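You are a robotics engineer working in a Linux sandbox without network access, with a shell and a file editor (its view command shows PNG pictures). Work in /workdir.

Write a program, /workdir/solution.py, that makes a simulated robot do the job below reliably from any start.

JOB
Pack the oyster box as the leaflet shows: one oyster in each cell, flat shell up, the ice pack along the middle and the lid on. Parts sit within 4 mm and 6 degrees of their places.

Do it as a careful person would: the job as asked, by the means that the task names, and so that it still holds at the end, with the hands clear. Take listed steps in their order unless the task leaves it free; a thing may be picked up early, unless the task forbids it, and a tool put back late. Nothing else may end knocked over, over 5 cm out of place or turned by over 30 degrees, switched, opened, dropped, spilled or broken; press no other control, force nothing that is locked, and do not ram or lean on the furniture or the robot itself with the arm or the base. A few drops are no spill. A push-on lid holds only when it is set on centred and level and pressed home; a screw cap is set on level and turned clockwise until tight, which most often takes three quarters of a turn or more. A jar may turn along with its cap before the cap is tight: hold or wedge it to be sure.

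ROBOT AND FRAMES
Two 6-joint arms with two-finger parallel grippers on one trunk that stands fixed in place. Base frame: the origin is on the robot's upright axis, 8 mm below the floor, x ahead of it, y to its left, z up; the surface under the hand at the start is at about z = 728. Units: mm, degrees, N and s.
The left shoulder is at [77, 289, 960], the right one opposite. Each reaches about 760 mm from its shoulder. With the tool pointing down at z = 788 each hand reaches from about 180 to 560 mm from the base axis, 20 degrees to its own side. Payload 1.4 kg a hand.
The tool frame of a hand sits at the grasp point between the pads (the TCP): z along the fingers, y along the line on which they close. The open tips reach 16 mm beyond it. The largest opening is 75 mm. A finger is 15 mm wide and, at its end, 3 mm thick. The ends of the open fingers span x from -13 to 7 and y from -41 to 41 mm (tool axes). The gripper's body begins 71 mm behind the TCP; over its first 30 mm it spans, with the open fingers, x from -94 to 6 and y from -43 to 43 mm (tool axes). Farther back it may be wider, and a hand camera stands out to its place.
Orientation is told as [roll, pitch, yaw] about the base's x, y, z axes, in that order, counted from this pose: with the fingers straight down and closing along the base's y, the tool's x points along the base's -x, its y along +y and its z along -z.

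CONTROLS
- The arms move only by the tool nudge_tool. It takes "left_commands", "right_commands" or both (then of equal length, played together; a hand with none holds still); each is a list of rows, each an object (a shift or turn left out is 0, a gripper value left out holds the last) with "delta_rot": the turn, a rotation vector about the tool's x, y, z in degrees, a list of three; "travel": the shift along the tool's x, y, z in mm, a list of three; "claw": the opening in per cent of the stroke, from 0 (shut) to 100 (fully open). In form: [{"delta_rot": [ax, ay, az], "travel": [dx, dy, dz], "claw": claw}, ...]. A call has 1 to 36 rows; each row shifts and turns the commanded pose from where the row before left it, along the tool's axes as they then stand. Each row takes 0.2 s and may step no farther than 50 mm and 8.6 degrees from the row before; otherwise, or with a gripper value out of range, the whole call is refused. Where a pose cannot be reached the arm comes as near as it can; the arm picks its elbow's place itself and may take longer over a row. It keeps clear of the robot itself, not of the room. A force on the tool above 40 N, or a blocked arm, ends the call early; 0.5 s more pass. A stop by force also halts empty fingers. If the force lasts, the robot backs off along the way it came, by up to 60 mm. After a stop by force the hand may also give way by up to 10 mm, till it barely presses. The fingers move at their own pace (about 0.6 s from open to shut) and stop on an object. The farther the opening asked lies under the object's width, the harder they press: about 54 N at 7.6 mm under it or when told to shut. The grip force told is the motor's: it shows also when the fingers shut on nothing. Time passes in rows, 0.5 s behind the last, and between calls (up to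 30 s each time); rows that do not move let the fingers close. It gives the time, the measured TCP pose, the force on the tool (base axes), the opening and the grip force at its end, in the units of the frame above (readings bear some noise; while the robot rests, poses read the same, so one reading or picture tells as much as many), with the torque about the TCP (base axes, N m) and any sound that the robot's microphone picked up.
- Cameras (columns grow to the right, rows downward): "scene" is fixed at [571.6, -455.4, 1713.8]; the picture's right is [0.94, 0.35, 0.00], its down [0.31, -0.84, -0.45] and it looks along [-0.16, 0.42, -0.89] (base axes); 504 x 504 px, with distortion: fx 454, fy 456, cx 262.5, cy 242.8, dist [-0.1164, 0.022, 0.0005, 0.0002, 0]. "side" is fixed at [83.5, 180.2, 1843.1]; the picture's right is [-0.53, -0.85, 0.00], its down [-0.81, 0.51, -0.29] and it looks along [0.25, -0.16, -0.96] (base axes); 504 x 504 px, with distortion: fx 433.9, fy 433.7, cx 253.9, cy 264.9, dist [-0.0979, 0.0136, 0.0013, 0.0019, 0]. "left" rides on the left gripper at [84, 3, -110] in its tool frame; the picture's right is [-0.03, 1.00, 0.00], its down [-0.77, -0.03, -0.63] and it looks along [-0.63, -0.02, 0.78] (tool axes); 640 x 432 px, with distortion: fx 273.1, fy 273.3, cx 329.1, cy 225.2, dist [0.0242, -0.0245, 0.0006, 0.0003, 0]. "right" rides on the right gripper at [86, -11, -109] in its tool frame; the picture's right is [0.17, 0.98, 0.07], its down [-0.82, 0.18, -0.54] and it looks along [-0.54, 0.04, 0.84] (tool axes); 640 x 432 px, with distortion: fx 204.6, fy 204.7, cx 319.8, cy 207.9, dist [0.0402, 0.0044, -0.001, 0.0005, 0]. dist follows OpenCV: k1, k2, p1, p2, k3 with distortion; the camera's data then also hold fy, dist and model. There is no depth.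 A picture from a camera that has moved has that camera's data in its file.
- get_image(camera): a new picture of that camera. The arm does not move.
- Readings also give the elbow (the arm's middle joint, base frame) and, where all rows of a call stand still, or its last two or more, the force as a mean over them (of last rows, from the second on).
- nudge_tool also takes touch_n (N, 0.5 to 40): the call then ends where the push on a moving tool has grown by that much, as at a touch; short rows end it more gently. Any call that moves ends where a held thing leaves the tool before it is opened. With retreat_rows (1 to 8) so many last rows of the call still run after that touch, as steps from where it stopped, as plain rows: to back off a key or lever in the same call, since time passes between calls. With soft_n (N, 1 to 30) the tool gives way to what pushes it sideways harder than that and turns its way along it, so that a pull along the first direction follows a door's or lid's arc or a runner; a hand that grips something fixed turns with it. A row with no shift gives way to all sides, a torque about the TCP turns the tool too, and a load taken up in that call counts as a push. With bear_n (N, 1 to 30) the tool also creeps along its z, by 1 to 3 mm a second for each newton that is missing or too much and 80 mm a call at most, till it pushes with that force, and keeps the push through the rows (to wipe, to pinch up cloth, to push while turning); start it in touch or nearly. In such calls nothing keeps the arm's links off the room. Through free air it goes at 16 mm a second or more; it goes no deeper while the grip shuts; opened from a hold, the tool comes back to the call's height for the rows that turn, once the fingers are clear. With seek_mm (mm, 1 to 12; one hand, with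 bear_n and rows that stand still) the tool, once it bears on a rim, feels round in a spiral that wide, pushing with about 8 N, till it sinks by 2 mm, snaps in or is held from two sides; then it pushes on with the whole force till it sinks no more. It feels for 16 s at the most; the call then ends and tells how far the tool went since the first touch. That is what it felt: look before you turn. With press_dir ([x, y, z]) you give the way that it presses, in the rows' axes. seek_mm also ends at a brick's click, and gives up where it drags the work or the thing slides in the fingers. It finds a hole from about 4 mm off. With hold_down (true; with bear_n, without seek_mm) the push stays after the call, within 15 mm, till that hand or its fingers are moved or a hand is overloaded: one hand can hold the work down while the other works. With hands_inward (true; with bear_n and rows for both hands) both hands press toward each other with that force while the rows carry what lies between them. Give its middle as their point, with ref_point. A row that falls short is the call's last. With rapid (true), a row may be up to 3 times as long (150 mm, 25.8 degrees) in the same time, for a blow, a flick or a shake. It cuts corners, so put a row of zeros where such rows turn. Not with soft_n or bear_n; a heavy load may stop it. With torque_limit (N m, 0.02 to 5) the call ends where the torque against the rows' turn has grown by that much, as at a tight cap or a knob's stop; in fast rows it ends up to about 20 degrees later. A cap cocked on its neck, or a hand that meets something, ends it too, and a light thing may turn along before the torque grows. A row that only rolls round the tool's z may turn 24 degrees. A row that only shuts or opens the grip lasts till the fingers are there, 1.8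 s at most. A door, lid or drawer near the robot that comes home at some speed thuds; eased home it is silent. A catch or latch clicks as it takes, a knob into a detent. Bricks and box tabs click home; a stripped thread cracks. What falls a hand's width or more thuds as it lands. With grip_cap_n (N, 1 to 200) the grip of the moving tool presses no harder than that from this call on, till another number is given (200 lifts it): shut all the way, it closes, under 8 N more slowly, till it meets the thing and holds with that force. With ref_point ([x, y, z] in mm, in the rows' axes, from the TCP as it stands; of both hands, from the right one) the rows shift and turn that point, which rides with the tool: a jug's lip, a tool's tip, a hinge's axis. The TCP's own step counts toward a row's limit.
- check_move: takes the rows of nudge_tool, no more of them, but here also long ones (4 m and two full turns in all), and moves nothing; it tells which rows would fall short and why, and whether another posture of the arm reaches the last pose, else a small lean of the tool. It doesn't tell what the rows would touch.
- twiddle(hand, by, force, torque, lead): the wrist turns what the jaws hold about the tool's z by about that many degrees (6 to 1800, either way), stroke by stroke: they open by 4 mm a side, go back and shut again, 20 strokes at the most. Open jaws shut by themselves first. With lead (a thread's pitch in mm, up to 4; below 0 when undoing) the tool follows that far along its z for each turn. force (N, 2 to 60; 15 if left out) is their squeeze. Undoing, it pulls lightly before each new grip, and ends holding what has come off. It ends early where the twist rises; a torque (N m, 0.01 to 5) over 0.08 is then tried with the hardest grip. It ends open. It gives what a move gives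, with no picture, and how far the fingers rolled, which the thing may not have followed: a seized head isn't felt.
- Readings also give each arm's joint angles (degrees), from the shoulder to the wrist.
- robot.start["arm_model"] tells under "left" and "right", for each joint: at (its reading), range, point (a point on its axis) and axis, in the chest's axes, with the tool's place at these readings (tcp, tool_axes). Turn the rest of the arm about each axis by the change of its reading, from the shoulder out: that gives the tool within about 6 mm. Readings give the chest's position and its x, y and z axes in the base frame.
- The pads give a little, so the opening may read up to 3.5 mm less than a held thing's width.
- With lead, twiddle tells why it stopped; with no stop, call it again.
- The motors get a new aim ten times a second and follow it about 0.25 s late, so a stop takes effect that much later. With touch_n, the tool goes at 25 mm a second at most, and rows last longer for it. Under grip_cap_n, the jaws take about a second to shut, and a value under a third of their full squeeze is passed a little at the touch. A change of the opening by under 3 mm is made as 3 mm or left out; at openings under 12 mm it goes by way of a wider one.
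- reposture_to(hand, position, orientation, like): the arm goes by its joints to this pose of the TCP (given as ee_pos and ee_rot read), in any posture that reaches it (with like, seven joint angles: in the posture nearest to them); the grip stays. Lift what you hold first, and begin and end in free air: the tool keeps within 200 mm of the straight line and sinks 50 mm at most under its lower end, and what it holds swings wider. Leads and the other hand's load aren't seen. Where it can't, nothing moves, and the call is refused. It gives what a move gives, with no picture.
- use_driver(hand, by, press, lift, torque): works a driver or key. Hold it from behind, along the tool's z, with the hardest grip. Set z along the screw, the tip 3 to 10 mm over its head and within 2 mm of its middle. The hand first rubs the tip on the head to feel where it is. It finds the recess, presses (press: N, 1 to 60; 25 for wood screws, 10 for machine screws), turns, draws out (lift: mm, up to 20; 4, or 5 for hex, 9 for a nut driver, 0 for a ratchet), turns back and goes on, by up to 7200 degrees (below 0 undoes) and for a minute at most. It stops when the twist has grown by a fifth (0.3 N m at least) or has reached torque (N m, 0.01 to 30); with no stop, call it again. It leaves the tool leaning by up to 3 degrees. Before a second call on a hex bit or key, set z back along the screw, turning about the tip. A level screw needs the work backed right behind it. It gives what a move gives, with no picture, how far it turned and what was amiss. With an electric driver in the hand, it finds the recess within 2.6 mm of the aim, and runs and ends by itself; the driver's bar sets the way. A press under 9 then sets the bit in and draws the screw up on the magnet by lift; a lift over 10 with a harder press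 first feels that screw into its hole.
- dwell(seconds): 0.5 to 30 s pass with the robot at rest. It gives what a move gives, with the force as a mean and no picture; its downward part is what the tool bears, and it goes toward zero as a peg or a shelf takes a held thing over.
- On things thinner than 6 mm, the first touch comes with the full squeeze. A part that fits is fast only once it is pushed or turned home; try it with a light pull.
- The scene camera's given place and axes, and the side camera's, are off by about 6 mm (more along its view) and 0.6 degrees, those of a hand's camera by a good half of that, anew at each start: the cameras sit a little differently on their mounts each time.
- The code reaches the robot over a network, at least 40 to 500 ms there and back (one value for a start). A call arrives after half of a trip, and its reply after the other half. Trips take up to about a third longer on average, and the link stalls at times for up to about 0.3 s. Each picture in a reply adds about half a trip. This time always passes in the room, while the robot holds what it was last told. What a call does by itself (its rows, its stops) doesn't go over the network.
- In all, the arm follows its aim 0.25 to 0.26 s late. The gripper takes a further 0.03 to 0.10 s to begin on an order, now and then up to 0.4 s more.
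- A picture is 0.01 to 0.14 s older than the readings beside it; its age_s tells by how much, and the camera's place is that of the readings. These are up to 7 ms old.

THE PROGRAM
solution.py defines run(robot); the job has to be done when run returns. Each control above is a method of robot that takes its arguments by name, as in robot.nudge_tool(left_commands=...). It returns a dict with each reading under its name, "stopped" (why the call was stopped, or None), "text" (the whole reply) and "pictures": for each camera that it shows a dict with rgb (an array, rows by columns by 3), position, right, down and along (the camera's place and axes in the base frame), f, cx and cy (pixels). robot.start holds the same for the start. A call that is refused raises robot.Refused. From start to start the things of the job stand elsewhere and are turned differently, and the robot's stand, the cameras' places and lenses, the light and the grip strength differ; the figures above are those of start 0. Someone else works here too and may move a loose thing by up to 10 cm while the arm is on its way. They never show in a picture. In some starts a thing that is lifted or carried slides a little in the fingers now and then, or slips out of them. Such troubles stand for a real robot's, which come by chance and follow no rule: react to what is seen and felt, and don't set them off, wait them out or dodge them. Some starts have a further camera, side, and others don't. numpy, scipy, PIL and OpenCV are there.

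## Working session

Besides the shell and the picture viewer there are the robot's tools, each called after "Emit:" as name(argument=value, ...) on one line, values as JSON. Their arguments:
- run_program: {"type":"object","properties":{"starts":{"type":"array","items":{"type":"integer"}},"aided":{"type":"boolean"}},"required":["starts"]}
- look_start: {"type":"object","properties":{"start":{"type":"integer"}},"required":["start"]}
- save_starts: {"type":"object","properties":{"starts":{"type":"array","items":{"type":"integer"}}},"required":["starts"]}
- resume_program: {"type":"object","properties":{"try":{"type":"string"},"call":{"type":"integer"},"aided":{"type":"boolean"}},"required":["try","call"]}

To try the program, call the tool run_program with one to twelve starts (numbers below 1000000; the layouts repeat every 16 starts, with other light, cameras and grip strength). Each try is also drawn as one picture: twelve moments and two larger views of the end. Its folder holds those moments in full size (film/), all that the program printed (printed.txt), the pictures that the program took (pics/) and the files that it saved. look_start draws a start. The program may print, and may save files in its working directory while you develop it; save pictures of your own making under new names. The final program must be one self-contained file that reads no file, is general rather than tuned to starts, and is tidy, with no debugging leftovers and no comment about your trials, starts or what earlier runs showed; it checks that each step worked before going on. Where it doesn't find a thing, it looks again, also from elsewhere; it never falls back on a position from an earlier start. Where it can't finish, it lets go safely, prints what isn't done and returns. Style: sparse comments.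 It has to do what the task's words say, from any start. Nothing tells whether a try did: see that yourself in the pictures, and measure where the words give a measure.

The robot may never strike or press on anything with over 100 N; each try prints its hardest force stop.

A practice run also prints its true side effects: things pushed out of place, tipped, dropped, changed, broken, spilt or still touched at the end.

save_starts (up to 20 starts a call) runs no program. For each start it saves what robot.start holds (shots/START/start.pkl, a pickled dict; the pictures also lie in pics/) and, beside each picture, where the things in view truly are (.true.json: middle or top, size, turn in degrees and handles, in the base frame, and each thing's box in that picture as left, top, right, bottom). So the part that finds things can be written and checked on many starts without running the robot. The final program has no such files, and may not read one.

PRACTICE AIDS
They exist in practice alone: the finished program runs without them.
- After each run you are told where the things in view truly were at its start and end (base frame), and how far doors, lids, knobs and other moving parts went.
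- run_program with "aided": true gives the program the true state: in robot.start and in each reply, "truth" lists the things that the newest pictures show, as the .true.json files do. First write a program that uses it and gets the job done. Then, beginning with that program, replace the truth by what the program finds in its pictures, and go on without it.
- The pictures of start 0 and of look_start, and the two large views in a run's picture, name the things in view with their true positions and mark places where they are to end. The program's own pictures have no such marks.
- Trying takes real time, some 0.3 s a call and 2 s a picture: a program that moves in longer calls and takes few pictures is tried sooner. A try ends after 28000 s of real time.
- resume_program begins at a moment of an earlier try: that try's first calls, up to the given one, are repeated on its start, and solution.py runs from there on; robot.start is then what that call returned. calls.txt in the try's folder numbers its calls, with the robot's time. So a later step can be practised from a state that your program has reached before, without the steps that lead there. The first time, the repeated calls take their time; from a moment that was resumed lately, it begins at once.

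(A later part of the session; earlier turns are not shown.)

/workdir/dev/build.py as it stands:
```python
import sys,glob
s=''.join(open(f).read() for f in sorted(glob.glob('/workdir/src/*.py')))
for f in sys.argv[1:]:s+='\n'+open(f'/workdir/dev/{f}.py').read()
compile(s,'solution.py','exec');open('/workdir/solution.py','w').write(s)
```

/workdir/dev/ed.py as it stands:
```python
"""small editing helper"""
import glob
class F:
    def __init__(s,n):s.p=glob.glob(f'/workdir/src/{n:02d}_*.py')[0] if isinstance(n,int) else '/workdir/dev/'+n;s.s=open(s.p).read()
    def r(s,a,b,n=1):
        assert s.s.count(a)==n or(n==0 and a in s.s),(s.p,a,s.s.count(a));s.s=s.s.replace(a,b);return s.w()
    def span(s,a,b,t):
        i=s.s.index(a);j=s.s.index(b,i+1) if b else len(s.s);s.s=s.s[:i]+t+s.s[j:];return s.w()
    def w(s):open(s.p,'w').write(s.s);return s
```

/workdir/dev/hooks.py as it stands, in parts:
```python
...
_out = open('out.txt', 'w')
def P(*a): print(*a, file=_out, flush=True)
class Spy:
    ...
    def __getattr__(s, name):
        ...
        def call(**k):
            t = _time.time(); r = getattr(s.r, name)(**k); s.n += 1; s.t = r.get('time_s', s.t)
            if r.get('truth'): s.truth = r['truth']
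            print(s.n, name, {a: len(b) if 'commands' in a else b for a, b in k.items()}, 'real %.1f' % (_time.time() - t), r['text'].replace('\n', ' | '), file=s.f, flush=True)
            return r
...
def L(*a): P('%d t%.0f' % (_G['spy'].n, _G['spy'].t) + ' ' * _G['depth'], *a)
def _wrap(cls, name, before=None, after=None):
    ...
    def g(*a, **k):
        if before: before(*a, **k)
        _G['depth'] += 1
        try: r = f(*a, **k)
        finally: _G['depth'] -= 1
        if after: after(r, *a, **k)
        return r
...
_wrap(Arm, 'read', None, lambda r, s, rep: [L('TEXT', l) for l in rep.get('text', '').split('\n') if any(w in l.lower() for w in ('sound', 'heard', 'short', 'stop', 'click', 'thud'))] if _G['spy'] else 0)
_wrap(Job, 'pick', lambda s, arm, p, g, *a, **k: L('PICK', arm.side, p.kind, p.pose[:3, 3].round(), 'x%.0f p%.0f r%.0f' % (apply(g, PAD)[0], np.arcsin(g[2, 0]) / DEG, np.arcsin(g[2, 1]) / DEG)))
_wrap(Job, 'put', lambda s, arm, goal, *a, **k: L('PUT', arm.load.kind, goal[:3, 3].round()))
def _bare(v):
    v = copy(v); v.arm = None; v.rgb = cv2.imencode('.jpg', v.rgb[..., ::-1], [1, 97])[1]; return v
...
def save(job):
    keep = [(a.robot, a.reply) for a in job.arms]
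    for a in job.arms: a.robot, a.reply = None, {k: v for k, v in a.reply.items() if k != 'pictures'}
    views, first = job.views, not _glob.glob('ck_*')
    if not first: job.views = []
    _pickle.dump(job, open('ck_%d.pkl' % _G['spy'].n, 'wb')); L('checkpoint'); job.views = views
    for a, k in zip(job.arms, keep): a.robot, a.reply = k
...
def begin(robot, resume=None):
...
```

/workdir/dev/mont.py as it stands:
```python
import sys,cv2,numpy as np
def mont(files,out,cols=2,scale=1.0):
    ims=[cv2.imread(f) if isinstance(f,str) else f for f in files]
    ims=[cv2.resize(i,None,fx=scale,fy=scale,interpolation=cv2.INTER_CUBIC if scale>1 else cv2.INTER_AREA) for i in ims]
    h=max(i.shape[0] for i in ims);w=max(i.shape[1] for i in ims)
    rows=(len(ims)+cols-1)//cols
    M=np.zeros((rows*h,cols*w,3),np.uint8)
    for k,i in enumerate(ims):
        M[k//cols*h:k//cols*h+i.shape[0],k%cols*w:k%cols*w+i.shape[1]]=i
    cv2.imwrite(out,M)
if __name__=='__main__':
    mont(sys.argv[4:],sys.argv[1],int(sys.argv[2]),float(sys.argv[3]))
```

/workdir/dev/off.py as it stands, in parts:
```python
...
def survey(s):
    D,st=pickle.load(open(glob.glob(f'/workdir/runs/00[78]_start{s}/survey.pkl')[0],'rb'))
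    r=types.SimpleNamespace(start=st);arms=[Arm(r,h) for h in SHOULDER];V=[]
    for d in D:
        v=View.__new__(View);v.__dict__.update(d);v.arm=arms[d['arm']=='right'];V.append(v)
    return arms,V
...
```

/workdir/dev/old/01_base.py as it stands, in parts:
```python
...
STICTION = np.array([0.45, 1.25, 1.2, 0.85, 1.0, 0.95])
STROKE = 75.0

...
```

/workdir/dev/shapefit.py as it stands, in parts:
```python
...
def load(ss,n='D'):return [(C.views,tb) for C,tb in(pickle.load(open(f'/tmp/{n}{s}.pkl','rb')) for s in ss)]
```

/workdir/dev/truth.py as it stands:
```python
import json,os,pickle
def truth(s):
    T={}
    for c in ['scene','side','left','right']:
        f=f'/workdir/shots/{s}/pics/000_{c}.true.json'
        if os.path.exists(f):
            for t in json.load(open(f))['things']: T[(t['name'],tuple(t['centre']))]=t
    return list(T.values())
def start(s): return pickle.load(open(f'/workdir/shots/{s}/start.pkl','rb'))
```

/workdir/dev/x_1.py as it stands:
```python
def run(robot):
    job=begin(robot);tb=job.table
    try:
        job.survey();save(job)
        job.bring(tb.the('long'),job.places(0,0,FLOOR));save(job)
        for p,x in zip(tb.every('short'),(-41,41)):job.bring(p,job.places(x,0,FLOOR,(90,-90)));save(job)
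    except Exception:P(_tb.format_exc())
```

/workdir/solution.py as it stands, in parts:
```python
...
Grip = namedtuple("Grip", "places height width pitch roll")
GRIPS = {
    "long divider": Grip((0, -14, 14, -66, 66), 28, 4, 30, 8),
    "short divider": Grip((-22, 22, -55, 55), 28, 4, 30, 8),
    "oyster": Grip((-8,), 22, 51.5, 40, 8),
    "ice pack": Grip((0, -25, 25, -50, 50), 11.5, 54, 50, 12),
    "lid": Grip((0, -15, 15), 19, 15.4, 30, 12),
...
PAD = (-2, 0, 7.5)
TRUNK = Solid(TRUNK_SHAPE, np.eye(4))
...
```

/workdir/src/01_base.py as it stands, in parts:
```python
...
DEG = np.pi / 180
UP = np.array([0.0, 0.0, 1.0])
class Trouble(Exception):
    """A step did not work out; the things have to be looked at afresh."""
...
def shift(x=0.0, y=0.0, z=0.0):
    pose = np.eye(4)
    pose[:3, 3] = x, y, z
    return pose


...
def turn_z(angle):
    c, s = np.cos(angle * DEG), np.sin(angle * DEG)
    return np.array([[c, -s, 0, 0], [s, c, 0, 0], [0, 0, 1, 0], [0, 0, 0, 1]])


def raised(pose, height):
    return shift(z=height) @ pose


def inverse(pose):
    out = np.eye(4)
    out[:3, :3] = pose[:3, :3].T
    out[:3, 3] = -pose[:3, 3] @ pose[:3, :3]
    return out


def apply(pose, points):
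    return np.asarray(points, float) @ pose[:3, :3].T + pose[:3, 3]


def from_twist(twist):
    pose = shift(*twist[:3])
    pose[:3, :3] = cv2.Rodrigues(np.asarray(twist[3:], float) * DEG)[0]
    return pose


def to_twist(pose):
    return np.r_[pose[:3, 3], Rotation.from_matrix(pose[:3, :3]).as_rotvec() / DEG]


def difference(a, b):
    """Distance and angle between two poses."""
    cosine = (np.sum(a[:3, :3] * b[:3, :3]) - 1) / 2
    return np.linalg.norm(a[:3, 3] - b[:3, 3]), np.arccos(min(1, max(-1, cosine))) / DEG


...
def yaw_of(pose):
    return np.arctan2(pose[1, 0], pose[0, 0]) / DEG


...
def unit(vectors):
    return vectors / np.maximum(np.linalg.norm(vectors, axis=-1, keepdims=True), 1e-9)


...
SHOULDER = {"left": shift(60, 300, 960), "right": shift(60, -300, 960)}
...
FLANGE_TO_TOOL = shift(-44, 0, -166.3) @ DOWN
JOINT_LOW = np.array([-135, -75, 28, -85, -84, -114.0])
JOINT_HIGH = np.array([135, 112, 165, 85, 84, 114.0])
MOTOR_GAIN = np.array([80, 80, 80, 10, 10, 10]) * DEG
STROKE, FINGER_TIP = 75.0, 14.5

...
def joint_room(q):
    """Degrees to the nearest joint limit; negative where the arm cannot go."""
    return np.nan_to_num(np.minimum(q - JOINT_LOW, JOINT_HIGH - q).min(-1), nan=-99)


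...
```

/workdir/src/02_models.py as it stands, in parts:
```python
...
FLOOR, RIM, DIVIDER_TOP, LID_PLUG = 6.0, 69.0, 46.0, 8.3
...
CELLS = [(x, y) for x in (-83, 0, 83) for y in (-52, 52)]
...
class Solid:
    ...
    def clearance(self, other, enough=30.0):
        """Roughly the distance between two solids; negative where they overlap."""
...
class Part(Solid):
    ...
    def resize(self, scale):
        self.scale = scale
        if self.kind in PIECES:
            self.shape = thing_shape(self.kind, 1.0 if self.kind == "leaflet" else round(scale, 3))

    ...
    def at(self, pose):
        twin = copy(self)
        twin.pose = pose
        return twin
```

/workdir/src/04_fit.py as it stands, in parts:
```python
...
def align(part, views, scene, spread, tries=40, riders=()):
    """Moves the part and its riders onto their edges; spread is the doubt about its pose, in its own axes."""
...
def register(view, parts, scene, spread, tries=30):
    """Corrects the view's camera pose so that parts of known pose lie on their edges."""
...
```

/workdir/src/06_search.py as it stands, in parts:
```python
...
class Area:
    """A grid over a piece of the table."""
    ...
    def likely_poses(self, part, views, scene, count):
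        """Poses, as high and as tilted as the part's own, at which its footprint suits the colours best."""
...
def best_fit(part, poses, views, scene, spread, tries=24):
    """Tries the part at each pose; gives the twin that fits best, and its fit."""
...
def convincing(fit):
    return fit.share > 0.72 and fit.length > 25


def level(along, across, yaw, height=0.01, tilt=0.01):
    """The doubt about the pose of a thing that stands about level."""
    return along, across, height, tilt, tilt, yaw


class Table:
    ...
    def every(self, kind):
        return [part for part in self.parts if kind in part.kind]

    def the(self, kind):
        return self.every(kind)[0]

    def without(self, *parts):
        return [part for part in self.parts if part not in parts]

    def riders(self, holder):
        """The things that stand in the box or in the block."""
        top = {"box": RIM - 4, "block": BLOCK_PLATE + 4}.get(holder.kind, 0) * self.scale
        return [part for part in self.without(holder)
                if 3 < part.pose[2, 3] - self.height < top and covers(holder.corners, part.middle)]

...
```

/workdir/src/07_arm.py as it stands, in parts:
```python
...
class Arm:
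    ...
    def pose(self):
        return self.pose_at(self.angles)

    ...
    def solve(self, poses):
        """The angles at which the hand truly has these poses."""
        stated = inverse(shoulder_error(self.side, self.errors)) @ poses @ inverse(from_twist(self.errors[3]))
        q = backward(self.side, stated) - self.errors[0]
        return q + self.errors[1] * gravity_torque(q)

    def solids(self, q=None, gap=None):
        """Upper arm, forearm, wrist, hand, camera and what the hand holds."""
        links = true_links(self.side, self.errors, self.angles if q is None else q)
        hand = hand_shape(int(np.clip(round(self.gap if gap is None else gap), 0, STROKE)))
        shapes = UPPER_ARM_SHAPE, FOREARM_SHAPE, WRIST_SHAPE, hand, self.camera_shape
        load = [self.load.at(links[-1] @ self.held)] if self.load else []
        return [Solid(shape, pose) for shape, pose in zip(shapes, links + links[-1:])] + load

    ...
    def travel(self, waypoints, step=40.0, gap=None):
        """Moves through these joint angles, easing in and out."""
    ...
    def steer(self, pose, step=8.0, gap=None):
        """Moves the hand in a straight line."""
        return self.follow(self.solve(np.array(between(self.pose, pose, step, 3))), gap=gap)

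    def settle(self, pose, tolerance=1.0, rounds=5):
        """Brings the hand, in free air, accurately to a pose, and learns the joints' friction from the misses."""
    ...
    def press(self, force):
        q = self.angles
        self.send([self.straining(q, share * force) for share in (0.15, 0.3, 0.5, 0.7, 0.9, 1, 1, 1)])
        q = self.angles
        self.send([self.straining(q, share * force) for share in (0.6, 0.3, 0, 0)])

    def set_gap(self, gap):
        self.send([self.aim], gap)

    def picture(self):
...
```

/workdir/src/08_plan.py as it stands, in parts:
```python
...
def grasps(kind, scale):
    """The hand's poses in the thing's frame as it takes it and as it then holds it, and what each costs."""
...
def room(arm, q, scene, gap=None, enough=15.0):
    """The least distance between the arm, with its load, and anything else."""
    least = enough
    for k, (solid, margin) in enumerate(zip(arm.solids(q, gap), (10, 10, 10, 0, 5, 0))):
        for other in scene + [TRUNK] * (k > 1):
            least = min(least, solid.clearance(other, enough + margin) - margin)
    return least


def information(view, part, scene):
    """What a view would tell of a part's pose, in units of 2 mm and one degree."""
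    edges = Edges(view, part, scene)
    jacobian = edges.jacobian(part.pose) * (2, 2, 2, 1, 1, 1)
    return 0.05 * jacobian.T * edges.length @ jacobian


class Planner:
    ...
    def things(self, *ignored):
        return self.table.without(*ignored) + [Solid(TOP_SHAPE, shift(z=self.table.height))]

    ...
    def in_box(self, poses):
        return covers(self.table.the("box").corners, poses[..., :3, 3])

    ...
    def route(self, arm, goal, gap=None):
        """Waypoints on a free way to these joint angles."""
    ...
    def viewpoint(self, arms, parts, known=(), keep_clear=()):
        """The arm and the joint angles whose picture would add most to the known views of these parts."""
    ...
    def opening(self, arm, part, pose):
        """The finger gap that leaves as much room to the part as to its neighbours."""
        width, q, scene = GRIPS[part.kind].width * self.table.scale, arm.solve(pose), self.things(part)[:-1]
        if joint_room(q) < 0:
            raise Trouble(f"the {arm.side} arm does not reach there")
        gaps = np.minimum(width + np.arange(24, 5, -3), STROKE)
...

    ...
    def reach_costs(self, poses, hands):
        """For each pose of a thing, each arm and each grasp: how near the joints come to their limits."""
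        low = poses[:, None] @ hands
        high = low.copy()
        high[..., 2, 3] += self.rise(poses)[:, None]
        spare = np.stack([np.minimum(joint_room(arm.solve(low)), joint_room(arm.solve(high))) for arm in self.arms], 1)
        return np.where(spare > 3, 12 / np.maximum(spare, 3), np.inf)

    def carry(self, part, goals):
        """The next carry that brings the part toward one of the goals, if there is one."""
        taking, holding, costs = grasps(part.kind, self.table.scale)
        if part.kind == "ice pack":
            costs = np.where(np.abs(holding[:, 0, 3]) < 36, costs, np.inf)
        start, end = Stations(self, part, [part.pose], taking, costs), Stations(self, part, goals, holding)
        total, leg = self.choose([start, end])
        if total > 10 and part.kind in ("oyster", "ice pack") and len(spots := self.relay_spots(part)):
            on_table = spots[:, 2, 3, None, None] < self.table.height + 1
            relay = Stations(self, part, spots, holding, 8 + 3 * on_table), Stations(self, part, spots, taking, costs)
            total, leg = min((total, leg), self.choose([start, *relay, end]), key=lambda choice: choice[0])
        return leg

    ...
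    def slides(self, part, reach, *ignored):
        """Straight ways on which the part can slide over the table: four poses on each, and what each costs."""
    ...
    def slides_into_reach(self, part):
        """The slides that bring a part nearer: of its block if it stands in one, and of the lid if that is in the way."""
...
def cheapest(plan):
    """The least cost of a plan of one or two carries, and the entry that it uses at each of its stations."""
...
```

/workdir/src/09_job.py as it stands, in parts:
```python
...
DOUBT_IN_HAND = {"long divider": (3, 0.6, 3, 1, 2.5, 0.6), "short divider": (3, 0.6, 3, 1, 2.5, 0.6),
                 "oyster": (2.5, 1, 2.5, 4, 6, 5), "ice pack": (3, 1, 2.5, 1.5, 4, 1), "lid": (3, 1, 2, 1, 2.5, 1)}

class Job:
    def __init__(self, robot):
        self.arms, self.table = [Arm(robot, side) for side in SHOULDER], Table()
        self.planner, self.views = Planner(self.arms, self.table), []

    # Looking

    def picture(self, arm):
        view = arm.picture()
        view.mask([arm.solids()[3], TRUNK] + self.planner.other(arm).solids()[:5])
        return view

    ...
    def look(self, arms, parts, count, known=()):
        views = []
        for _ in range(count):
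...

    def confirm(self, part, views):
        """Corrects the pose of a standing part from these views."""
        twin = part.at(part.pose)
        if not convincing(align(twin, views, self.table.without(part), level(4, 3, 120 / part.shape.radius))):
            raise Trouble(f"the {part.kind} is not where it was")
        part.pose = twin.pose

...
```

```bash
cd /workdir/dev && export OMP_NUM_THREADS=1 OPENBLAS_NUM_THREADS=1 && cat > t_s.py <<'E'
from off import *
for s in (19,20,23,18):
    C,tb=pickle.load(open(f'/tmp/G{s}.pkl','rb'));tb.resize(tb.height,tb.scale);pl=Planner(C.arms,tb);k=tb.scale
    p=tb.the('ice pack');tk,hd,c=grasps(p.kind,k)
    def desc(g):return 'x%.0f p%.0f r%.0f'%(apply(g,PAD)[0],np.arcsin(g[2,0])/DEG,np.arcsin(g[2,1])/DEG)
    for a in C.arms:
        a.q=a.aim=a.home
        q=a.solve(p.pose@tk);r=joint_room(q);r2=joint_room(a.solve(raised(p.pose,30)@tk))
        for i in np.argsort(-r)[:5]:
            if r[i]>-9:print(s,a.side,desc(tk[i]),q[i].round(),'%.1f %.1f'%(r[i],r2[i]),'room %.1f'%room(a,q[i],pl.things(p),60))
    print(C.arms[1].errors[2],C.arms[1].mount[:3,3])
print({k:[j['range'] for j in v['joints']] if 'joints' in v else list(v) for k,v in start(0)['arm_model'].items() if isinstance(v,dict)})
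E
python3 t_s.py
```

```text
19 left x69 p-44 r12 [-24.  57.  90. -10. -24. -39.] 55.1 59.4 room -3.2
19 left x69 p-39 r12 [-26.  58.  85.  -3. -20. -40.] 54.4 57.1 room -4.7
19 left x69 p-45 r6 [-23.  59.  84.  -3. -28. -37.] 53.3 56.1 room -0.0
19 left x44 p-44 r12 [-26.  60.  83.  -7. -22. -38.] 52.0 55.4 room -3.2
19 left x69 p-34 r12 [-27.  59.  80.   5. -16. -40.] 51.9 51.6 room -6.7
[-3.97  0.66  2.7  -0.26 -0.47  0.04] [  82.53  -10.49 -107.48]
20 right x70 p-44 r12 [ 22.  74.  53.  13. -23. -38.] 24.5 25.1 room -7.1
20 right x70 p-39 r12 [ 21.  78.  43.  23. -19. -38.] 14.9 15.1 room -3.2
20 right x70 p-45 r6 [ 23.  79.  42.  23. -27. -36.] 14.0 14.5 room -6.9
20 right x45 p-44 r12 [ 20.  82.  37.  21. -21. -37.] 9.1 10.1 room -5.4
20 right x70 p-34 r12 [ 20.  85.  25.  37. -15. -39.] -2.7 -3.2 room -3.3
[-7.97 -4.47  3.96 -0.56 -0.96  0.06] [  78.85   -3.65 -112.72]
23 right x-74 p-44 r-12 [20. 73. 55.  7. -0. 12.] 26.9 27.4 room -12.9
23 right x-74 p-45 r-6 [19. 74. 52. 10.  5.  9.] 24.0 24.4 room -12.9
23 right x-74 p-45 r0 [17. 76. 48. 13. 10.  6.] 20.4 20.8 room -11.9
23 right x-74 p-45 r6 [16. 78. 44. 16. 16.  3.] 16.2 16.6 room -12.1
23 right x-74 p-39 r-12 [21. 78. 42. 20. -2. 12.] 13.9 14.0 room -3.6
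[ 1.12  0.3   2.89 -0.21 -0.67 -0.07] [  93.13  -11.28 -111.24]
18 right x-69 p-44 r-12 [-4. 69. 58. 20. 36. 56.] 30.0 29.8 room -3.2
18 right x-69 p-39 r-12 [-3. 71. 54. 26. 31. 56.] 25.5 24.9 room -3.4
18 right x-44 p-44 r-12 [-2. 73. 52. 22. 34. 54.] 23.8 23.6 room -3.2
18 right x-69 p-34 r-12 [-1. 72. 48. 32. 26. 56.] 19.8 18.8 room -3.6
18 right x-44 p-39 r-12 [-0. 74. 46. 28. 30. 54.] 18.0 17.3 room -3.4
[-2.65 -0.04  1.02 -0.14 -0.47  0.04] [  74.87   -8.81 -100.41]
{'left': ['at', 'range', 'point', 'axis', 'slides', 'tcp', 'tool_axes'], 'right': ['at', 'range', 'point', 'axis', 'slides', 'tcp', 'tool_axes']}
```

```bash
cd /workdir/dev && export OMP_NUM_THREADS=1 OPENBLAS_NUM_THREADS=1 && python3 - <<'E'
from ed import F
f=F(8)
f.r('''"oyster": Grip([(-8, 0)], 21, 51.5, 0, 40, 8),''','''"oyster": Grip([(-8, 0)], 21, 51.5, 0, 40, 12),''')
f.r('-45, 45, -70, 70)]','-45, 45, -73, 73)]')
f.r('''                                                      np.unique(np.linspace(-grip.roll, grip.roll, 5))):
        place = shift(x * scale, y * scale, grip.height * scale + 0.05 * abs(pitch))
''','''                                                      range(-grip.roll, grip.roll + 1, 4)):
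        higher = 0.05 * abs(pitch) + {"ice pack": 0.22, "oyster": -0.15}.get(kind, 0) * abs(roll)
        place = shift(x * scale, y * scale, grip.height * scale + higher)
''')
f.r('''        if part not in self.table.riders(block):
            ways, costs''','''        if part.kind in ("lid", "ice pack"):
            ways, costs''')
f.r('''        ways, costs = self.slides(block, 180, lid)
''','''        if part not in self.table.riders(block):
            return [None]
        ways, costs = self.slides(block, 180, lid)
''')
f.r('np.array(poses), hands, set()','np.reshape(poses, (-1, 4, 4)), hands, set()')
f.r('''        while True:
            total, picks = cheapest(plan)
            if total == np.inf:
                return total, None
''','''        while all(stations.costs.size for stations in plan):
            total, picks = cheapest(plan)
            if total == np.inf:
                break
''')
f.r('''holding[grasp], stations.poses[place])
''','''holding[grasp], stations.poses[place])
        return np.inf, None
''')
E
(python3 t_plan.py 19 20 23 26 > /tmp/a.txt 2>&1 &  python3 t_plan.py 27 28 30 31 > /tmp/b.txt 2>&1; wait); cat /tmp/a.txt /tmp/b.txt
```

```text
19 lo:L x0 p0 r0,| sh:L x-22 p0 r0,| sh:L x-22 p-5 r0,| oy:L x-8 p-5 r-4,| oy:L x-8 p-5 r0,| oy:L x-8 p0 r0,| oy:L x-8 p-0 r-4,| oy:L x-8 p-5 r4,| oy:L x-8 p-25 r4,| ic:L x0 p-35 r4,| li:L x0 p0 r0,| t 15
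20 lo:L x0 p0 r0,| sh:L x22 p5 r8,| sh:slide lid x0 p0 r0 [-24.   0.] 0,slide block x75 p-10 r0 [-24. -24.] -8,L x22 p10 r4,| oy:L x-8 p-10 r-4,| oy:R x-8 p-15 r4,| oy:R x-8 p-30 r0,| oy:R x-8 p0 r0,L x-8 p0 r4,| oy:R x-8 p-5 r0,L x-8 p-0 r-4,| oy:L x-8 p-40 r0,| ic:slide ice pack x73 p-40 r8 [ -72. -120.] 24,R x22 p-45 r0,| li:L x0 p-5 r0,| t 23
23 lo:L x0 p0 r4,| sh:slide lid x0 p0 r0 [-12.   0.] 0,slide block x79 p-15 r0 [-60. -48.] -8,L x23 p-10 r0,| sh:L x23 p0 r4,| oy:L x-8 p-5 r4,| oy:L x-8 p0 r4,| oy:L x-8 p-15 r0,| oy:R x-8 p-25 r-4,| oy:R x-8 p-35 r0,| oy:R x-8 p-5 r0,L x-8 p-5 r-4,| ic:FAIL li:L x0 p-5 r0,| t 20
26 lo:L x13 p-25 r-8,| sh:slide lid x0 p-5 r0 [-24.  12.] -8,slide block x70 p-20 r0 [-108.  -24.] -8,L x-51 p25 r0,| sh:L x21 p0 r0,| oy:R x-7 p-5 r4,| oy:R x-7 p-15 r0,| oy:L x-7 p-10 r-4,| oy:R x-7 p-20 r-8,| oy:L x-7 p-30 r0,| oy:FAIL ic:R x-21 p-25 r0,| li:L x0 p-10 r0,| t 17
27 lo:FAIL sh:FAIL sh:FAIL oy:R x-8 p-10 r-4,| oy:R x-8 p-20 r0,| oy:FAIL oy:FAIL oy:R x-8 p0 r0,L x-8 p-25 r0,| oy:R x-8 p0 r0,L x-8 p-20 r4,| ic:R x-22 p-35 r-8,| li:L x0 p-10 r0,| t 16
28 lo:L x0 p-10 r0,| sh:L x21 p-15 r0,| sh:L x21 p-15 r0,| oy:L x-8 p-5 r4,| oy:L x-8 p-10 r0,| oy:R x-8 p0 r0,L x-8 p0 r-4,| oy:R x-8 p-5 r0,L x-8 p0 r-4,| oy:R x-8 p0 r0,L x-8 p0 r0,| oy:R x-8 p-5 r0,L x-8 p0 r4,| ic:R x-21 p-35 r-4,| li:L x0 p0 r0,| t 23
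30 lo:L x14 p10 r0,| sh:L x23 p-25 r-8,| sh:slide lid x0 p-5 r0 [-12.  12.] -8,slide block x77 p-10 r0 [-36. -24.] -8,L x23 p-25 r-4,| oy:L x-8 p-5 r0,| oy:R x-8 p0 r-4,| oy:R x-8 p0 r-4,| oy:L x-8 p-15 r4,| oy:L x-8 p-25 r0,| oy:R x-8 p5 r0,L x-8 p-10 r4,| ic:R x23 p-20 r0,| li:L x0 p-5 r0,| t 8
31 lo:L x0 p-5 r0,| sh:L x-21 p-5 r0,| sh:L x-21 p-5 r0,| oy:L x-8 p0 r4,| oy:L x-8 p-5 r0,| oy:L x-8 p-5 r4,| oy:L x-8 p-5 r0,| oy:R x-8 p-15 r4,| oy:R x-8 p0 r0,L x-8 p0 r-4,| ic:R x-21 p-25 r0,L x0 p0 r0,| li:L x0 p0 r0,| t 58
```

```bash
cd /workdir/dev && grep -c "higher" ../src/08_plan.py && export OMP_NUM_THREADS=1 OPENBLAS_NUM_THREADS=1 && cat > t_s.py <<'E'
from off import *
def desc(g):return 'x%.0f p%.0f r%.0f'%(apply(g,PAD)[0],np.arcsin(g[2,0])/DEG,np.arcsin(g[2,1])/DEG)
def why(a,q,sc,gap):
    return min((round(s.clearance(o)-m,1),n,getattr(o,'kind','top')) for s,m,n in zip(a.solids(q,gap),(10,10,10,0,5),'UFWHC') for o in sc)
for s in (26,27,23):
    C,tb=pickle.load(open(f'/tmp/G{s}.pkl','rb'));tb.resize(tb.height,tb.scale);pl=Planner(C.arms,tb);k=tb.scale;box=tb.the('box')
    for a in C.arms:a.q=a.aim=a.home
    if s==23:
        p=tb.the('ice pack');tk,hd,c=grasps(p.kind,k);a=C.arms[1];q=a.solve(p.pose@tk);r=joint_room(q)
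        for i in np.argsort(-r)[:14]:print(desc(tk[i]),'%.1f'%r[i],why(a,q[i],pl.things(p),60))
        continue
    tb.the('long').pose=box.pose@shift(z=FLOOR*k)
    for p,x in zip(tb.every('short'),(-41,41)):p.pose=box.pose@shift(x*k,0,FLOOR*k)@turn_z(90)
    tk,hd,c=grasps('oyster',k)
    for x,y in CELLS:
        X=box.pose@shift(x*k,y*k,FLOOR*k)@turn_z(90)
        if X[0,3]<520:continue
        for a in C.arms:
            q=a.solve(X@hd);r=joint_room(q);r2=joint_room(a.solve(raised(X,75)@hd))
            R=sorted([(why(a,q[i],pl.things(),51.5*k+6),desc(hd[i]),round(r[i]),round(r2[i])) for i in np.flatnonzero(r>0)],reverse=True)
            print(s,'%.2f'%k,X[:2,3].round(),a.side,len(R),R[:2])
E
python3 t_s.py | sed 's/np.float64//g'
```

```text
2
26 0.93 [575.  81.] left 35 [(((-1.6), 'H', 'short divider'), 'x-7 p-5 r-8', 1, -99), (((-1.7), 'H', 'short divider'), 'x-7 p-15 r8', 7, -99)]
26 0.93 [575.  81.] right 2 [(((-19.3), 'C', 'box'), 'x-7 p-39 r-12', 16, 10), (((-19.9), 'C', 'box'), 'x-7 p-40 r-8', 6, -5)]
26 0.93 [550. -13.] left 18 [(((-4.4), 'H', 'short divider'), 'x-7 p-20 r12', 12, 0), (((-4.4), 'H', 'short divider'), 'x-7 p-0 r-12', 6, -99)]
26 0.93 [550. -13.] right 26 [(((-1.8), 'H', 'box'), 'x-7 p-20 r-4', 2, -99), (((-2.0), 'H', 'short divider'), 'x-7 p-20 r-8', 16, 5)]
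27 1.02 [548.  -5.] left 26 [(((-1.9), 'H', 'short divider'), 'x-8 p-20 r-8', 12, -4), (((-2.0), 'H', 'box'), 'x-8 p-25 r-4', 17, 5)]
27 1.02 [548.  -5.] right 26 [(((-2.5), 'H', 'short divider'), 'x-8 p-30 r-8', 12, -2), (((-2.9), 'H', 'box'), 'x-8 p-30 r-4', 18, 8)]
27 1.02 [537.  79.] left 47 [(((2.6), 'H', 'short divider'), 'x-8 p-10 r0', 4, -99), (((2.5), 'H', 'short divider'), 'x-8 p-15 r0', 21, 10)]
27 1.02 [537.  79.] right 9 [(((-4.3), 'C', 'box'), 'x-8 p-35 r4', 10, -4), (((-4.9), 'H', 'short divider'), 'x-8 p-29 r12', 9, -6)]
27 1.02 [526. 163.] left 60 [(((-0.6), 'H', 'box'), 'x-8 p-5 r4', 17, 4), (((-0.9), 'H', 'box'), 'x-8 p-10 r4', 30, 21)]
27 1.02 [526. 163.] right 0 []
x-77 p-44 r-12 28.9 ((-13.3), 'C', 'oyster')
x-77 p-44 r-8 27.0 ((-13.2), 'C', 'oyster')
x-77 p-45 r-4 25.0 ((-13.3), 'C', 'oyster')
x-77 p-45 r0 22.7 ((-14.1), 'C', 'oyster')
x-77 p-45 r4 20.1 ((-13.7), 'C', 'oyster')
x-77 p-44 r8 17.2 ((-13.1), 'C', 'oyster')
x-77 p-39 r-12 16.7 ((-4.3), 'C', 'oyster')
x-77 p-40 r-8 14.0 ((-4.6), 'C', 'oyster')
x-77 p-44 r12 13.8 ((-12.1), 'C', 'oyster')
x-77 p-40 r-4 10.7 ((-5.0), 'C', 'oyster')
x-77 p-40 r0 6.7 ((-5.5), 'C', 'oyster')
x-48 p-44 r-12 4.4 ((-3.9), 'C', 'pan')
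x-77 p-40 r4 1.3 ((-4.8), 'C', 'oyster')
x-48 p-44 r-8 -0.1 ((-5.6), 'C', 'pan')
```

```bash
cd /workdir/dev && python3 -c "
from truth import *
print(start(0)['arm_model']['left']['range'])"; grep -h "short" ../runs/*/texts.txt | cut -c1-300 | head -5; sed -n 74,75p ../runs/010_start24/texts.txt | cut -c1-900
```

```text
[[-148.0, 173.0], [-88.0, 118.0], [0.0, 0.0], [2.0, 175.0], [-88.0, 88.0], [2.0, 178.0], [-118.0, 118.0]]
88 nudge_tool {'left_commands': 36} real 5.6 time_s: 205.6 | left_ee_pos: [708.6, 265.2, 1121.4] | left_ee_rot: [-56.5, 23.1, 104.6] | left_contact_force: [-14.2, -0.3, -6.0] | left_ft_torque: [0.03, 0.02, 0.03] | left_finger_gap: 75.0 | left_gripper_force: 0.1 | left_joint angles: [-0.5, 39.2, 0.0,
90 nudge_tool {'left_commands': 36} real 6.8 time_s: 238.9 | left_ee_pos: [708.5, 259.2, 1122.9] | left_ee_rot: [-56.9, 22.8, 104.2] | left_contact_force: [-14.3, -1.2, -6.7] | left_ft_torque: [0.07, -0.02, 0.03] | left_finger_gap: 75.0 | left_gripper_force: 0.1 | left_joint angles: [0.2, 39.0, 0.0,
89 nudge_tool {'left_commands': 36} real 5.5 time_s: 214.7 | left_ee_pos: [705.8, 259.4, 1121.2] | left_ee_rot: [-56.5, 23.0, 103.9] | left_contact_force: [-10.2, -0.3, -3.1] | left_ft_torque: [0.04, 0.1, -0.06] | left_finger_gap: 75.0 | left_gripper_force: 0.0 | left_joint angles: [0.0, 38.4, 0.0, 
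88 nudge_tool {'left_commands': 36} real 6.2 time_s: 231.5 | left_ee_pos: [707.7, 263.3, 1121.4] | left_ee_rot: [-56.6, 23.3, 104.5] | left_contact_force: [-14.1, 0.2, -6.5] | left_ft_torque: [0.06, 0.03, -0.06] | left_finger_gap: 75.1 | left_gripper_force: 0.1 | left_joint angles: [-0.3, 38.7, 0.0,
87 nudge_tool {'left_commands': 9} real 1.4 time_s: 206.8 | left_ee_pos: [707.9, 257.2, 1123.1] | left_ee_rot: [-56.9, 23.0, 103.7] | left_contact_force: [-15.1, -0.9, -6.2] | left_ft_torque: [0.07, 0.0, -0.02] | left_finger_gap: 75.0 | left_gripper_force: 0.1 | left_joint angles: [0.2, 38.9, 0.0, 5
74 nudge_tool {'left_commands': 1} real 1.4 time_s: 241.2 | left_ee_pos: [456.4, 357.7, 754.9] | left_ee_rot: [-0.1, -0.2, 91.9] | left_contact_force: [-1.4, 0.0, 0.1] | left_mean force: [-0.36, 0.01, -0.31] | left_ft_torque: [0.01, -0.06, 0.02] | left_finger_gap: 2.9 | left_gripper_force: 54.9 | left_joint angles: [-14.3, 44.8, 0.0, 96.1, 39.1, 90.2, 77.5] | left_elbow: [259.0, 351.1, 1147.1] | right_ee_pos: [316.7, -479.4, 991.5] | right_ee_rot: [0.1, -9.6, -35.0] | right_contact_force: [-2.3, 2.3, -2.5] | right_mean force: [-2.17, 1.85, -2.46] | right_ft_torque: [0.0, 0.03, 0.02] | right_finger_gap: 74.9 | right_gripper_force: 0.1 | right_joint angles: [-35.0, 9.7, 0.0, 90.5, 70.2, 89.9, 0.0] | right_elbow: [113.0, -337.0, 1220.0] | left joints allow a turn about the tool's z of: [200.0, -40.0] | chest position: [-0.0, 0.0, 960.1] | chest axes: [[1.0, 0.0, 0.0], [0.0, 1.0, 0.0], [0.0,
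75 nudge_tool {'left_commands': 8} real 3.7 time_s: 243.6 | left_ee_pos: [458.7, 358.9, 787.5] | left_ee_rot: [-0.7, -0.6, 91.9] | left_contact_force: [2.8, 0.4, -0.6] | left_ft_torque: [-0.04, -0.01, 0.01] | left_finger_gap: 2.9 | left_gripper_force: 54.7 | left_joint angles: [-14.3, 40.6, 0.0, 94.7, 43.8, 90.5, 77.6] | left_elbow: [246.1, 348.0, 1160.1] | right_ee_pos: [316.7, -479.4, 991.5] | right_ee_rot: [0.1, -9.6, -35.0] | right_contact_force: [-2.6, 1.9, -3.3] | right_ft_torque: [0.03, 0.03, 0.05] | right_finger_gap: 74.9 | right_gripper_force: 0.1 | right_joint angles: [-35.0, 9.7, 0.0, 90.5, 70.2, 89.9, 0.0] | right_elbow: [113.0, -337.0, 1220.0] | left joints allow a turn about the tool's z of: [200.0, -40.0] | chest position: [-0.0, 0.0, 960.1] | chest axes: [[1.0, 0.0, 0.0], [0.0, 1.0, 0.0], [0.0, 0.0, 1.0]]
```

```bash
cd /workdir/dev && grep -h "short" ../runs/*/texts.txt | head -2 | tr '|' '\n' | grep -i "short\|left_joint\|stop"; python3 - <<'E'
import re,glob
m=[]
for f in glob.glob('/workdir/runs/*/texts.txt'):
    for l in open(f):
        for s in re.findall(r'joint angles: \[([^\]]*)\]',l):m.append((float(s.split(',')[3]),'short' in l))
print(sorted(set(m))[:25])
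E
```

```text
 left_joint angles: [-0.5, 39.2, 0.0, 50.5, 30.8, 89.6, 116.9] 
 left hand out of reach, approached as far as the arm can: row 36 (row 36: joint 6 at its end (1 is at the shoulder); short by 3.0 mm and 5.0 degrees) 
 left_joint angles: [0.2, 39.0, 0.0, 50.7, 30.5, 90.1, 116.7] 
 left hand out of reach, approached as far as the arm can: row 36 (row 36: joint 6 at its end (1 is at the shoulder); short by 3.0 mm and 5.0 degrees) 
[(29.1, False), (36.1, False), (40.6, False), (41.4, False), (42.4, False), (49.4, False), (49.8, False), (49.9, False), (50.1, False), (50.4, False), (50.5, False), (50.5, True), (50.6, False), (50.7, True), (50.8, False), (50.8, True), (50.9, False), (51.1, False), (51.3, False), (51.3, True), (51.5, True), (51.6, False), (51.8, False), (51.9, True), (52.1, False)]
```

```bash
cd /workdir/dev && grep -c "def above" ../src/07_arm.py; python3 - <<'E'
from ed import F
F(1).r('[-135, -75, 28,','[-135, -75, 24,').r('STROKE, FINGER_TIP = 75.0, 14.5','STROKE = 75.0')
f=F(7)
f.r('''    def solids(self, q=None, gap=None):''','''    def above(self, pose, height):
        """The pose raised, and leaning outward as far as the arm needs to reach it."""
        place = shift(*raised(pose, height)[:3, 3])
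        axis = unit(np.cross((place - SHOULDER[self.side])[:3, 3], UP))
        for lean in range(12):
            leaned = place @ from_twist([0, 0, 0, *lean * axis]) @ inverse(place) @ raised(pose, height)
            if joint_room(self.solve(leaned)) > 2:
                return leaned
        return raised(pose, height)

    def solids(self, q=None, gap=None):''')
f=F(8)
f.r('(10, 10, 10, 0, 5, 0)','(10, 10, 10, 0, 3, 0)')
f.r('''        high = low.copy()
        high[..., 2, 3] += self.rise(poses)[:, None]
''','''        high = raised(low, 35)
''')
f.r('''    def carry(self, part, goals):''','''    def assignment(self, parts, slots):
        """The least cost of giving each part a slot, and the pairs, the easiest first. A slot is a list of poses."""
        taking, holding, costs = grasps(parts[0].kind, self.table.scale)
        starts = self.reach_costs(np.array([part.pose for part in parts]), taking) + costs
        ends = np.array([self.reach_costs(self.table.the("box").pose @ slot, holding).min(0) for slot in slots])
        totals = np.minimum((starts[:, None] + ends).min((2, 3)), 8 + np.minimum((ends + costs).min((1, 2)), 50))
        totals += 0.1 * np.minimum(starts.min((1, 2)), 50)[:, None]
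        pairs = sorted(zip(*linear_sum_assignment(totals)), key=lambda pair: totals[pair])
        return sum(totals[pair] for pair in pairs), [(parts[i], slots[j]) for i, j in pairs]

    def carry(self, part, goals):''')
f=F(9)
f.r('''

class Job:
''','''
# The leaflet's steps: what goes in, where, how high, and the sets of turns to choose from.
STEPS = [("long divider", [(0, 0)], FLOOR, [(0, 180)]),
         ("short divider", [(-41, 0), (41, 0)], FLOOR, [(90, -90)]),
         ("oyster", CELLS, FLOOR, [(90,), (-90,)]),
         ("ice pack", [(0, 0)], DIVIDER_TOP, [(0, 180)]),
         ("lid", [(0, 0)], RIM - LID_PLUG, [(0, 180)])]


class Job:
''')
f.span('    def confirm(self, part, views):',None,'''    def riders(self, part):
        return [rider for rider in self.table.riders(part) if all(rider is not arm.load for arm in self.arms)]

    def confirm(self, part, views, doubt=None):
        """Corrects the pose of a standing part from these views."""
        riders = self.riders(part)
        twin, *twins = [each.at(each.pose) for each in (part, *riders)]
        doubt = doubt or level(4, 3, 120 / part.shape.radius)
        if not convincing(align(twin, views, self.table.without(part, *riders), doubt, riders=twins)):
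            raise Trouble(f"the {part.kind} is not where it was")
        part.move(twin.pose, riders)

    def inspect(self, arm, watcher=None):
        """Finds the box and the held part, as they stand to the hand."""
        self.check_hold(arm)
        part, box = arm.load, self.table.the("box")
        views = [self.picture(each) for each in (arm, watcher) if each]
        part.pose = arm.pose @ arm.held
        if self.planner.in_box(part.pose):
            self.confirm(box, views[-1:] if part.kind == "lid" else views[:1])
        for view in views[1:]:
            register(view, [box], self.table.parts, (1, 1, 1, 0.25, 0.25, 0.25))
        for widening in (1, 4):
            twin = part.at(part.pose)
            if convincing(align(twin, views, self.table.without(part), np.multiply(widening, DOUBT_IN_HAND[part.kind]))):
                part.pose, arm.held = twin.pose, inverse(arm.pose) @ twin.pose
                return
        raise Trouble(f"the {part.kind} is not in the fingers as it was")

    def locate(self, part):
        """Looks at a part, and for it if it is no longer there."""
        arms, views = [arm for arm in self.arms if not arm.load], []
        for _ in range(3):
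            views += self.look(arms, [part], 2, views)
            try:
                return self.confirm(part, views)
            except Trouble:
                riders = self.riders(part)
                scene = self.table.without(part, *riders)
                poses = Area(part.middle - 170, part.middle + 170).likely_poses(part, views, scene, 4)
                twin, fit = best_fit(part, [pose @ turn_z(yaw) for pose in poses for yaw in (0, 180)], views, scene,
                                     level(5, 5, 300 / part.shape.radius))
                if convincing(fit):
                    return part.move(twin.pose, riders)
        raise Trouble(f"the {part.kind} was not found")

    # Moving

    def move(self, arm, q, gap=None):
        other = self.planner.other(arm)
        if joint_room(q) < 0:
            raise Trouble(f"the {arm.side} arm does not reach there")
        if not other.load:
            self.park(other)
        arm.travel(self.planner.route(arm, q, gap), 30 if arm.load else 40, gap)

    def park(self, arm):
        if np.abs(arm.q - arm.home).max() > 5:
            arm.travel(self.planner.route(arm, arm.home))

    def check_hold(self, arm):
        part = arm.load
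        width = GRIPS[part.kind].width * self.table.scale
        if not max(1, 0.8 * width - 4) < arm.gap < width + 6:
            arm.load = None
            raise Trouble(f"the {part.kind} is not in the fingers")

    def grip(self, leg):
        part, arm = leg.part, leg.arm
        self.move(arm, arm.solve(arm.above(part.pose @ leg.taking, self.planner.rise(part.pose) + 15)), STROKE)
        self.confirm(part, [self.picture(arm)])
        hand = part.pose @ leg.taking
        back = 22 * unit(UP - hand[2, 1] * hand[:3, 1])
        arm.steer(arm.above(shift(*back) @ hand, 0), gap=self.planner.opening(arm, part, hand))
        self.confirm(part, [self.picture(arm)])
        hand = part.pose @ leg.taking
        arm.settle(arm.above(shift(*back) @ hand, 0), 2.5, 2)
        arm.settle(hand, 2, 2)
        x, _, z = (inverse(arm.pose) @ hand)[:3, 3]
        arm.set_gap(0)
        arm.load, arm.held = part, shift(x, 0, z) @ inverse(leg.holding)
        self.check_hold(arm)

    def release(self, arm):
        part, arm.load = arm.load, None
        arm.set_gap(self.planner.opening(arm, part, arm.pose))
        hand = arm.pose
        arm.steer(arm.above(shift(*22 * unit(UP - hand[2, 1] * hand[:3, 1])) @ hand, 0), 6)
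        arm.steer(arm.above(hand, self.planner.rise(part.pose) + 10), 12)
        arm.set_gap(STROKE)

    def slide(self, leg):
        part, arm, riders = leg.part, leg.arm, self.riders(leg.part)
        self.grip(leg)
        try:
            arm.steer(leg.goal @ inverse(arm.held), 5)
        finally:
            pose = arm.pose @ arm.held
            part.move(shift(*pose[:2, 3], part.pose[2, 3]) @ turn_z(yaw_of(pose)), riders)
            self.release(arm)
        self.confirm(part, [self.picture(arm)])

    def pick(self, leg):
        self.grip(leg)
        leg.arm.steer(leg.arm.above(leg.part.pose @ inverse(leg.arm.held), self.planner.rise(leg.part.pose)))
        self.check_hold(leg.arm)

    def put(self, arm, anchor, place):
        """Sets the held part down at a place that is given in the anchor's frame."""
        part, box, watcher = arm.load, self.table.the("box"), None
        rise = self.planner.rise(anchor.pose @ place)

        def hand(height):
            return arm.above(anchor.pose @ place @ inverse(arm.held), height)

        def lower(height):
            arm.steer(hand(height), 5)
            if arm.pose[2, 3] - hand(height)[2, 3] > 7:
                raise Trouble(f"the {part.kind} caught on something")

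        self.move(arm, arm.solve(hand(rise)))
        if part.kind not in ("oyster", "ice pack"):
            part.pose = arm.pose @ arm.held
            watcher, q = self.planner.viewpoint([self.planner.other(arm)], [part, box],
                                                keep_clear=arm.solids(arm.solve(hand(0))))
            self.move(watcher, q, STROKE)
        self.inspect(arm, watcher)
        arm.settle(hand(rise - 9), 2, 3)
        entry = 40 if "divider" in part.kind else LID_PLUG + 3 if part.kind == "lid" else 5
        lower(entry + 4)
        self.inspect(arm, watcher)
        arm.settle(hand(entry), 1.3, 3)
        for height in np.arange(entry - 14, 5, -14):
            lower(height)
        arm.steer(hand(-1.5), 4)
        if watcher:
            arm.press(-UP * (25 if part.kind == "lid" else 8))
        pose = arm.pose @ arm.held
        part.pose = shift(*pose[:2, 3], (anchor.pose @ place)[2, 3]) @ turn_z(yaw_of(pose))
        self.release(arm)
        views = [self.picture(each) for each in (arm, watcher) if each]
        if anchor is box:
            for view in views:
                register(view, [box], self.table.parts, (1.5, 1.5, 1.5, 0.3, 0.3, 0.3))
        self.confirm(part, views, level(3, 3, 120 / part.shape.radius, 1, 60 / part.shape.radius))

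    # Packing

    def misfit(self, part, slot):
        """How far the part is from its slot, as a share of what is allowed."""
        return min(np.max(np.divide(difference(part.pose, goal), (4, 6))) for goal in self.table.the("box").pose @ slot)

    def advance(self, part, slot):
        """Does one carry, or the slides that have to come before it."""
        box = self.table.the("box")
        if all(arm.load is None for arm in self.arms):
            leg = self.planner.carry(part, box.pose @ slot)
            if leg is None:
                for leg in self.planner.slides_into_reach(part):
                    if leg is None:
                        raise Trouble(f"no hand can bring the {part.kind} to its place")
                    self.moved_from.setdefault(leg.part, leg.part.pose)
                    self.slide(leg)
                return
            anchor = box if self.planner.in_box(leg.goal) else TRUNK
            self.errand = leg.arm, anchor, inverse(anchor.pose) @ leg.goal
            self.pick(leg)
        self.put(*self.errand)

    def recover(self, part):
        """Gets the hands clear and sees how things stand."""
        for arm in self.arms:
            if arm.load and arm.gap < 1:
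                arm.load.pose, arm.load = arm.pose @ arm.held, None
            lift = self.table.height + RIM + 50 - arm.pose[2, 3]
            if lift > 5:
                if not arm.load:
                    arm.set_gap(arm.gap + 12)
                arm.steer(arm.above(arm.pose, lift))
        self.locate(self.table.the("box"))
        if all(arm.load is None for arm in self.arms):
            self.locate(part)

    def persist(self, part, done, step):
        """Repeats a step until its work is done, taking stock whenever it went wrong."""
        troubled = False
        for _ in range(10):
            try:
                if troubled:
                    self.recover(part)
                troubled = False
                if done():
                    return
                step()
            except Trouble as trouble:
                troubled = trouble
                print(f"Trying again: {trouble}.")
        raise troubled or Trouble(f"the {part.kind} does not come to lie in its place")

    def return_block(self):
        block = self.table.the("block")
        home = self.moved_from.get(block, block.pose)

        def step():
            leg = self.planner.slide(block, [home], np.zeros(1))
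            if leg is None:
                raise Trouble("the block cannot be slid back")
            self.slide(leg)

        self.persist(block, lambda: np.all(np.less(difference(block.pose, home), (20, 15))), step)

    def pack(self, kind, spots, height, turns):
        choices = [[[shift(*np.multiply((x, y, height), self.table.scale)) @ turn_z(yaw) for yaw in yaws]
                    for x, y in spots] for yaws in turns]
        parts = self.table.every(kind)
        for part, slot in min((self.planner.assignment(parts, slots) for slots in choices), key=lambda way: way[0])[1]:
            self.persist(part, lambda: self.misfit(part, slot) < 0.75, lambda: self.advance(part, slot))
        if kind == "short divider":
            self.return_block()
''')
f.r('''        self.planner, self.views = Planner(self.arms, self.table), []
''','''        self.planner, self.views = Planner(self.arms, self.table), []
        self.errand, self.moved_from = None, {}
''')
h=F('hooks.py')
h.span("_wrap(Job, 'pick'","def _bare",'''def _desc(g): return 'x%.0f p%.0f r%.0f' % (apply(g, PAD)[0], np.arcsin(g[2, 0]) / DEG, np.arcsin(g[2, 1]) / DEG)
_wrap(Job, 'grip', lambda s, l: L('GRIP', l.arm.side, l.part.kind, l.part.pose[:3, 3].round(), _desc(l.taking), 'to', l.goal[:3, 3].round()))
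_wrap(Job, 'put', lambda s, arm, anchor, place: L('PUT', arm.load.kind), lambda r, s, arm, anchor, place: L('PUT done'))
_wrap(Job, 'misfit', None, lambda r, s, p, slot: r < 5 and L('MISFIT %.2f' % r, p.kind, min((to_twist(inverse(g) @ p.pose).round(1) for g in s.table.the('box').pose @ slot), key=lambda t: abs(t[5]))))
_wrap(Job, 'recover', lambda s, p: L('RECOVER', p.kind))
_wrap(Job, 'locate', None, lambda r, s, p: L('LOCATED', p.kind, p.pose[:3, 3].round()))
_wrap(Job, 'persist', None, lambda r, s, *a: save(s))
_print = print
def print(*a, **k):
    if not k: L('SAY', *a)
    _print(*a, **k)
''')
open('x_1.py','w').write('''RESUME={}
def run(robot):
    key=round(robot.start['time_s'])
    job=begin(robot,RESUME.get(key))
    try:
        if key not in RESUME:job.survey();save(job)
        for step in STEPS:job.pack(*step)
    except Exception:P(_tb.format_exc())
    try:
        for arm in job.arms:job.park(arm)
    except Exception:P(_tb.format_exc())
''')
E
python3 build.py hooks x_1 && echo ok
```

```text
0
ok
```

```bash
cd /workdir/dev && python3 - <<'E'
from ed import F
f=F(8)
f.r('''        ends = np.array([self.reach_costs(self.table.the("box").pose @ slot, holding).min(0) for slot in slots])
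''','''        goals = self.table.the("box").pose @ slots
        ends = np.array([self.reach_costs(poses, holding).min(0) for poses in goals])
''')
f.r('''        pairs = sorted(''','''        totals -= 100 * np.array([[misfit(part.pose, poses) < 5 for poses in goals] for part in parts])
        pairs = sorted(''')
f.r('''def information(''','''def misfit(pose, goals):
    """How far a pose is from the nearest goal, as a share of what the job allows."""
    return min(np.max(np.divide(difference(pose, goal), (4, 6))) for goal in goals)


def information(''')
f=F(9)
f.span('    def misfit(','    def advance','''    def misfit(self, part, slot):
        return misfit(part.pose, self.table.the("box").pose @ slot)

''')
h=F('hooks.py')
h.r("if r.get('truth'): s.truth = r['truth']","if r.get('truth') and name == 'get_image': _pickle.dump((s.n, r['truth']), _truth); _truth.flush()")
h.r("def P(*a)","_truth = open('truth.pkl', 'wb')\ndef P(*a)")
E
python3 build.py hooks x_1 && echo ok
```

```text
ok
```

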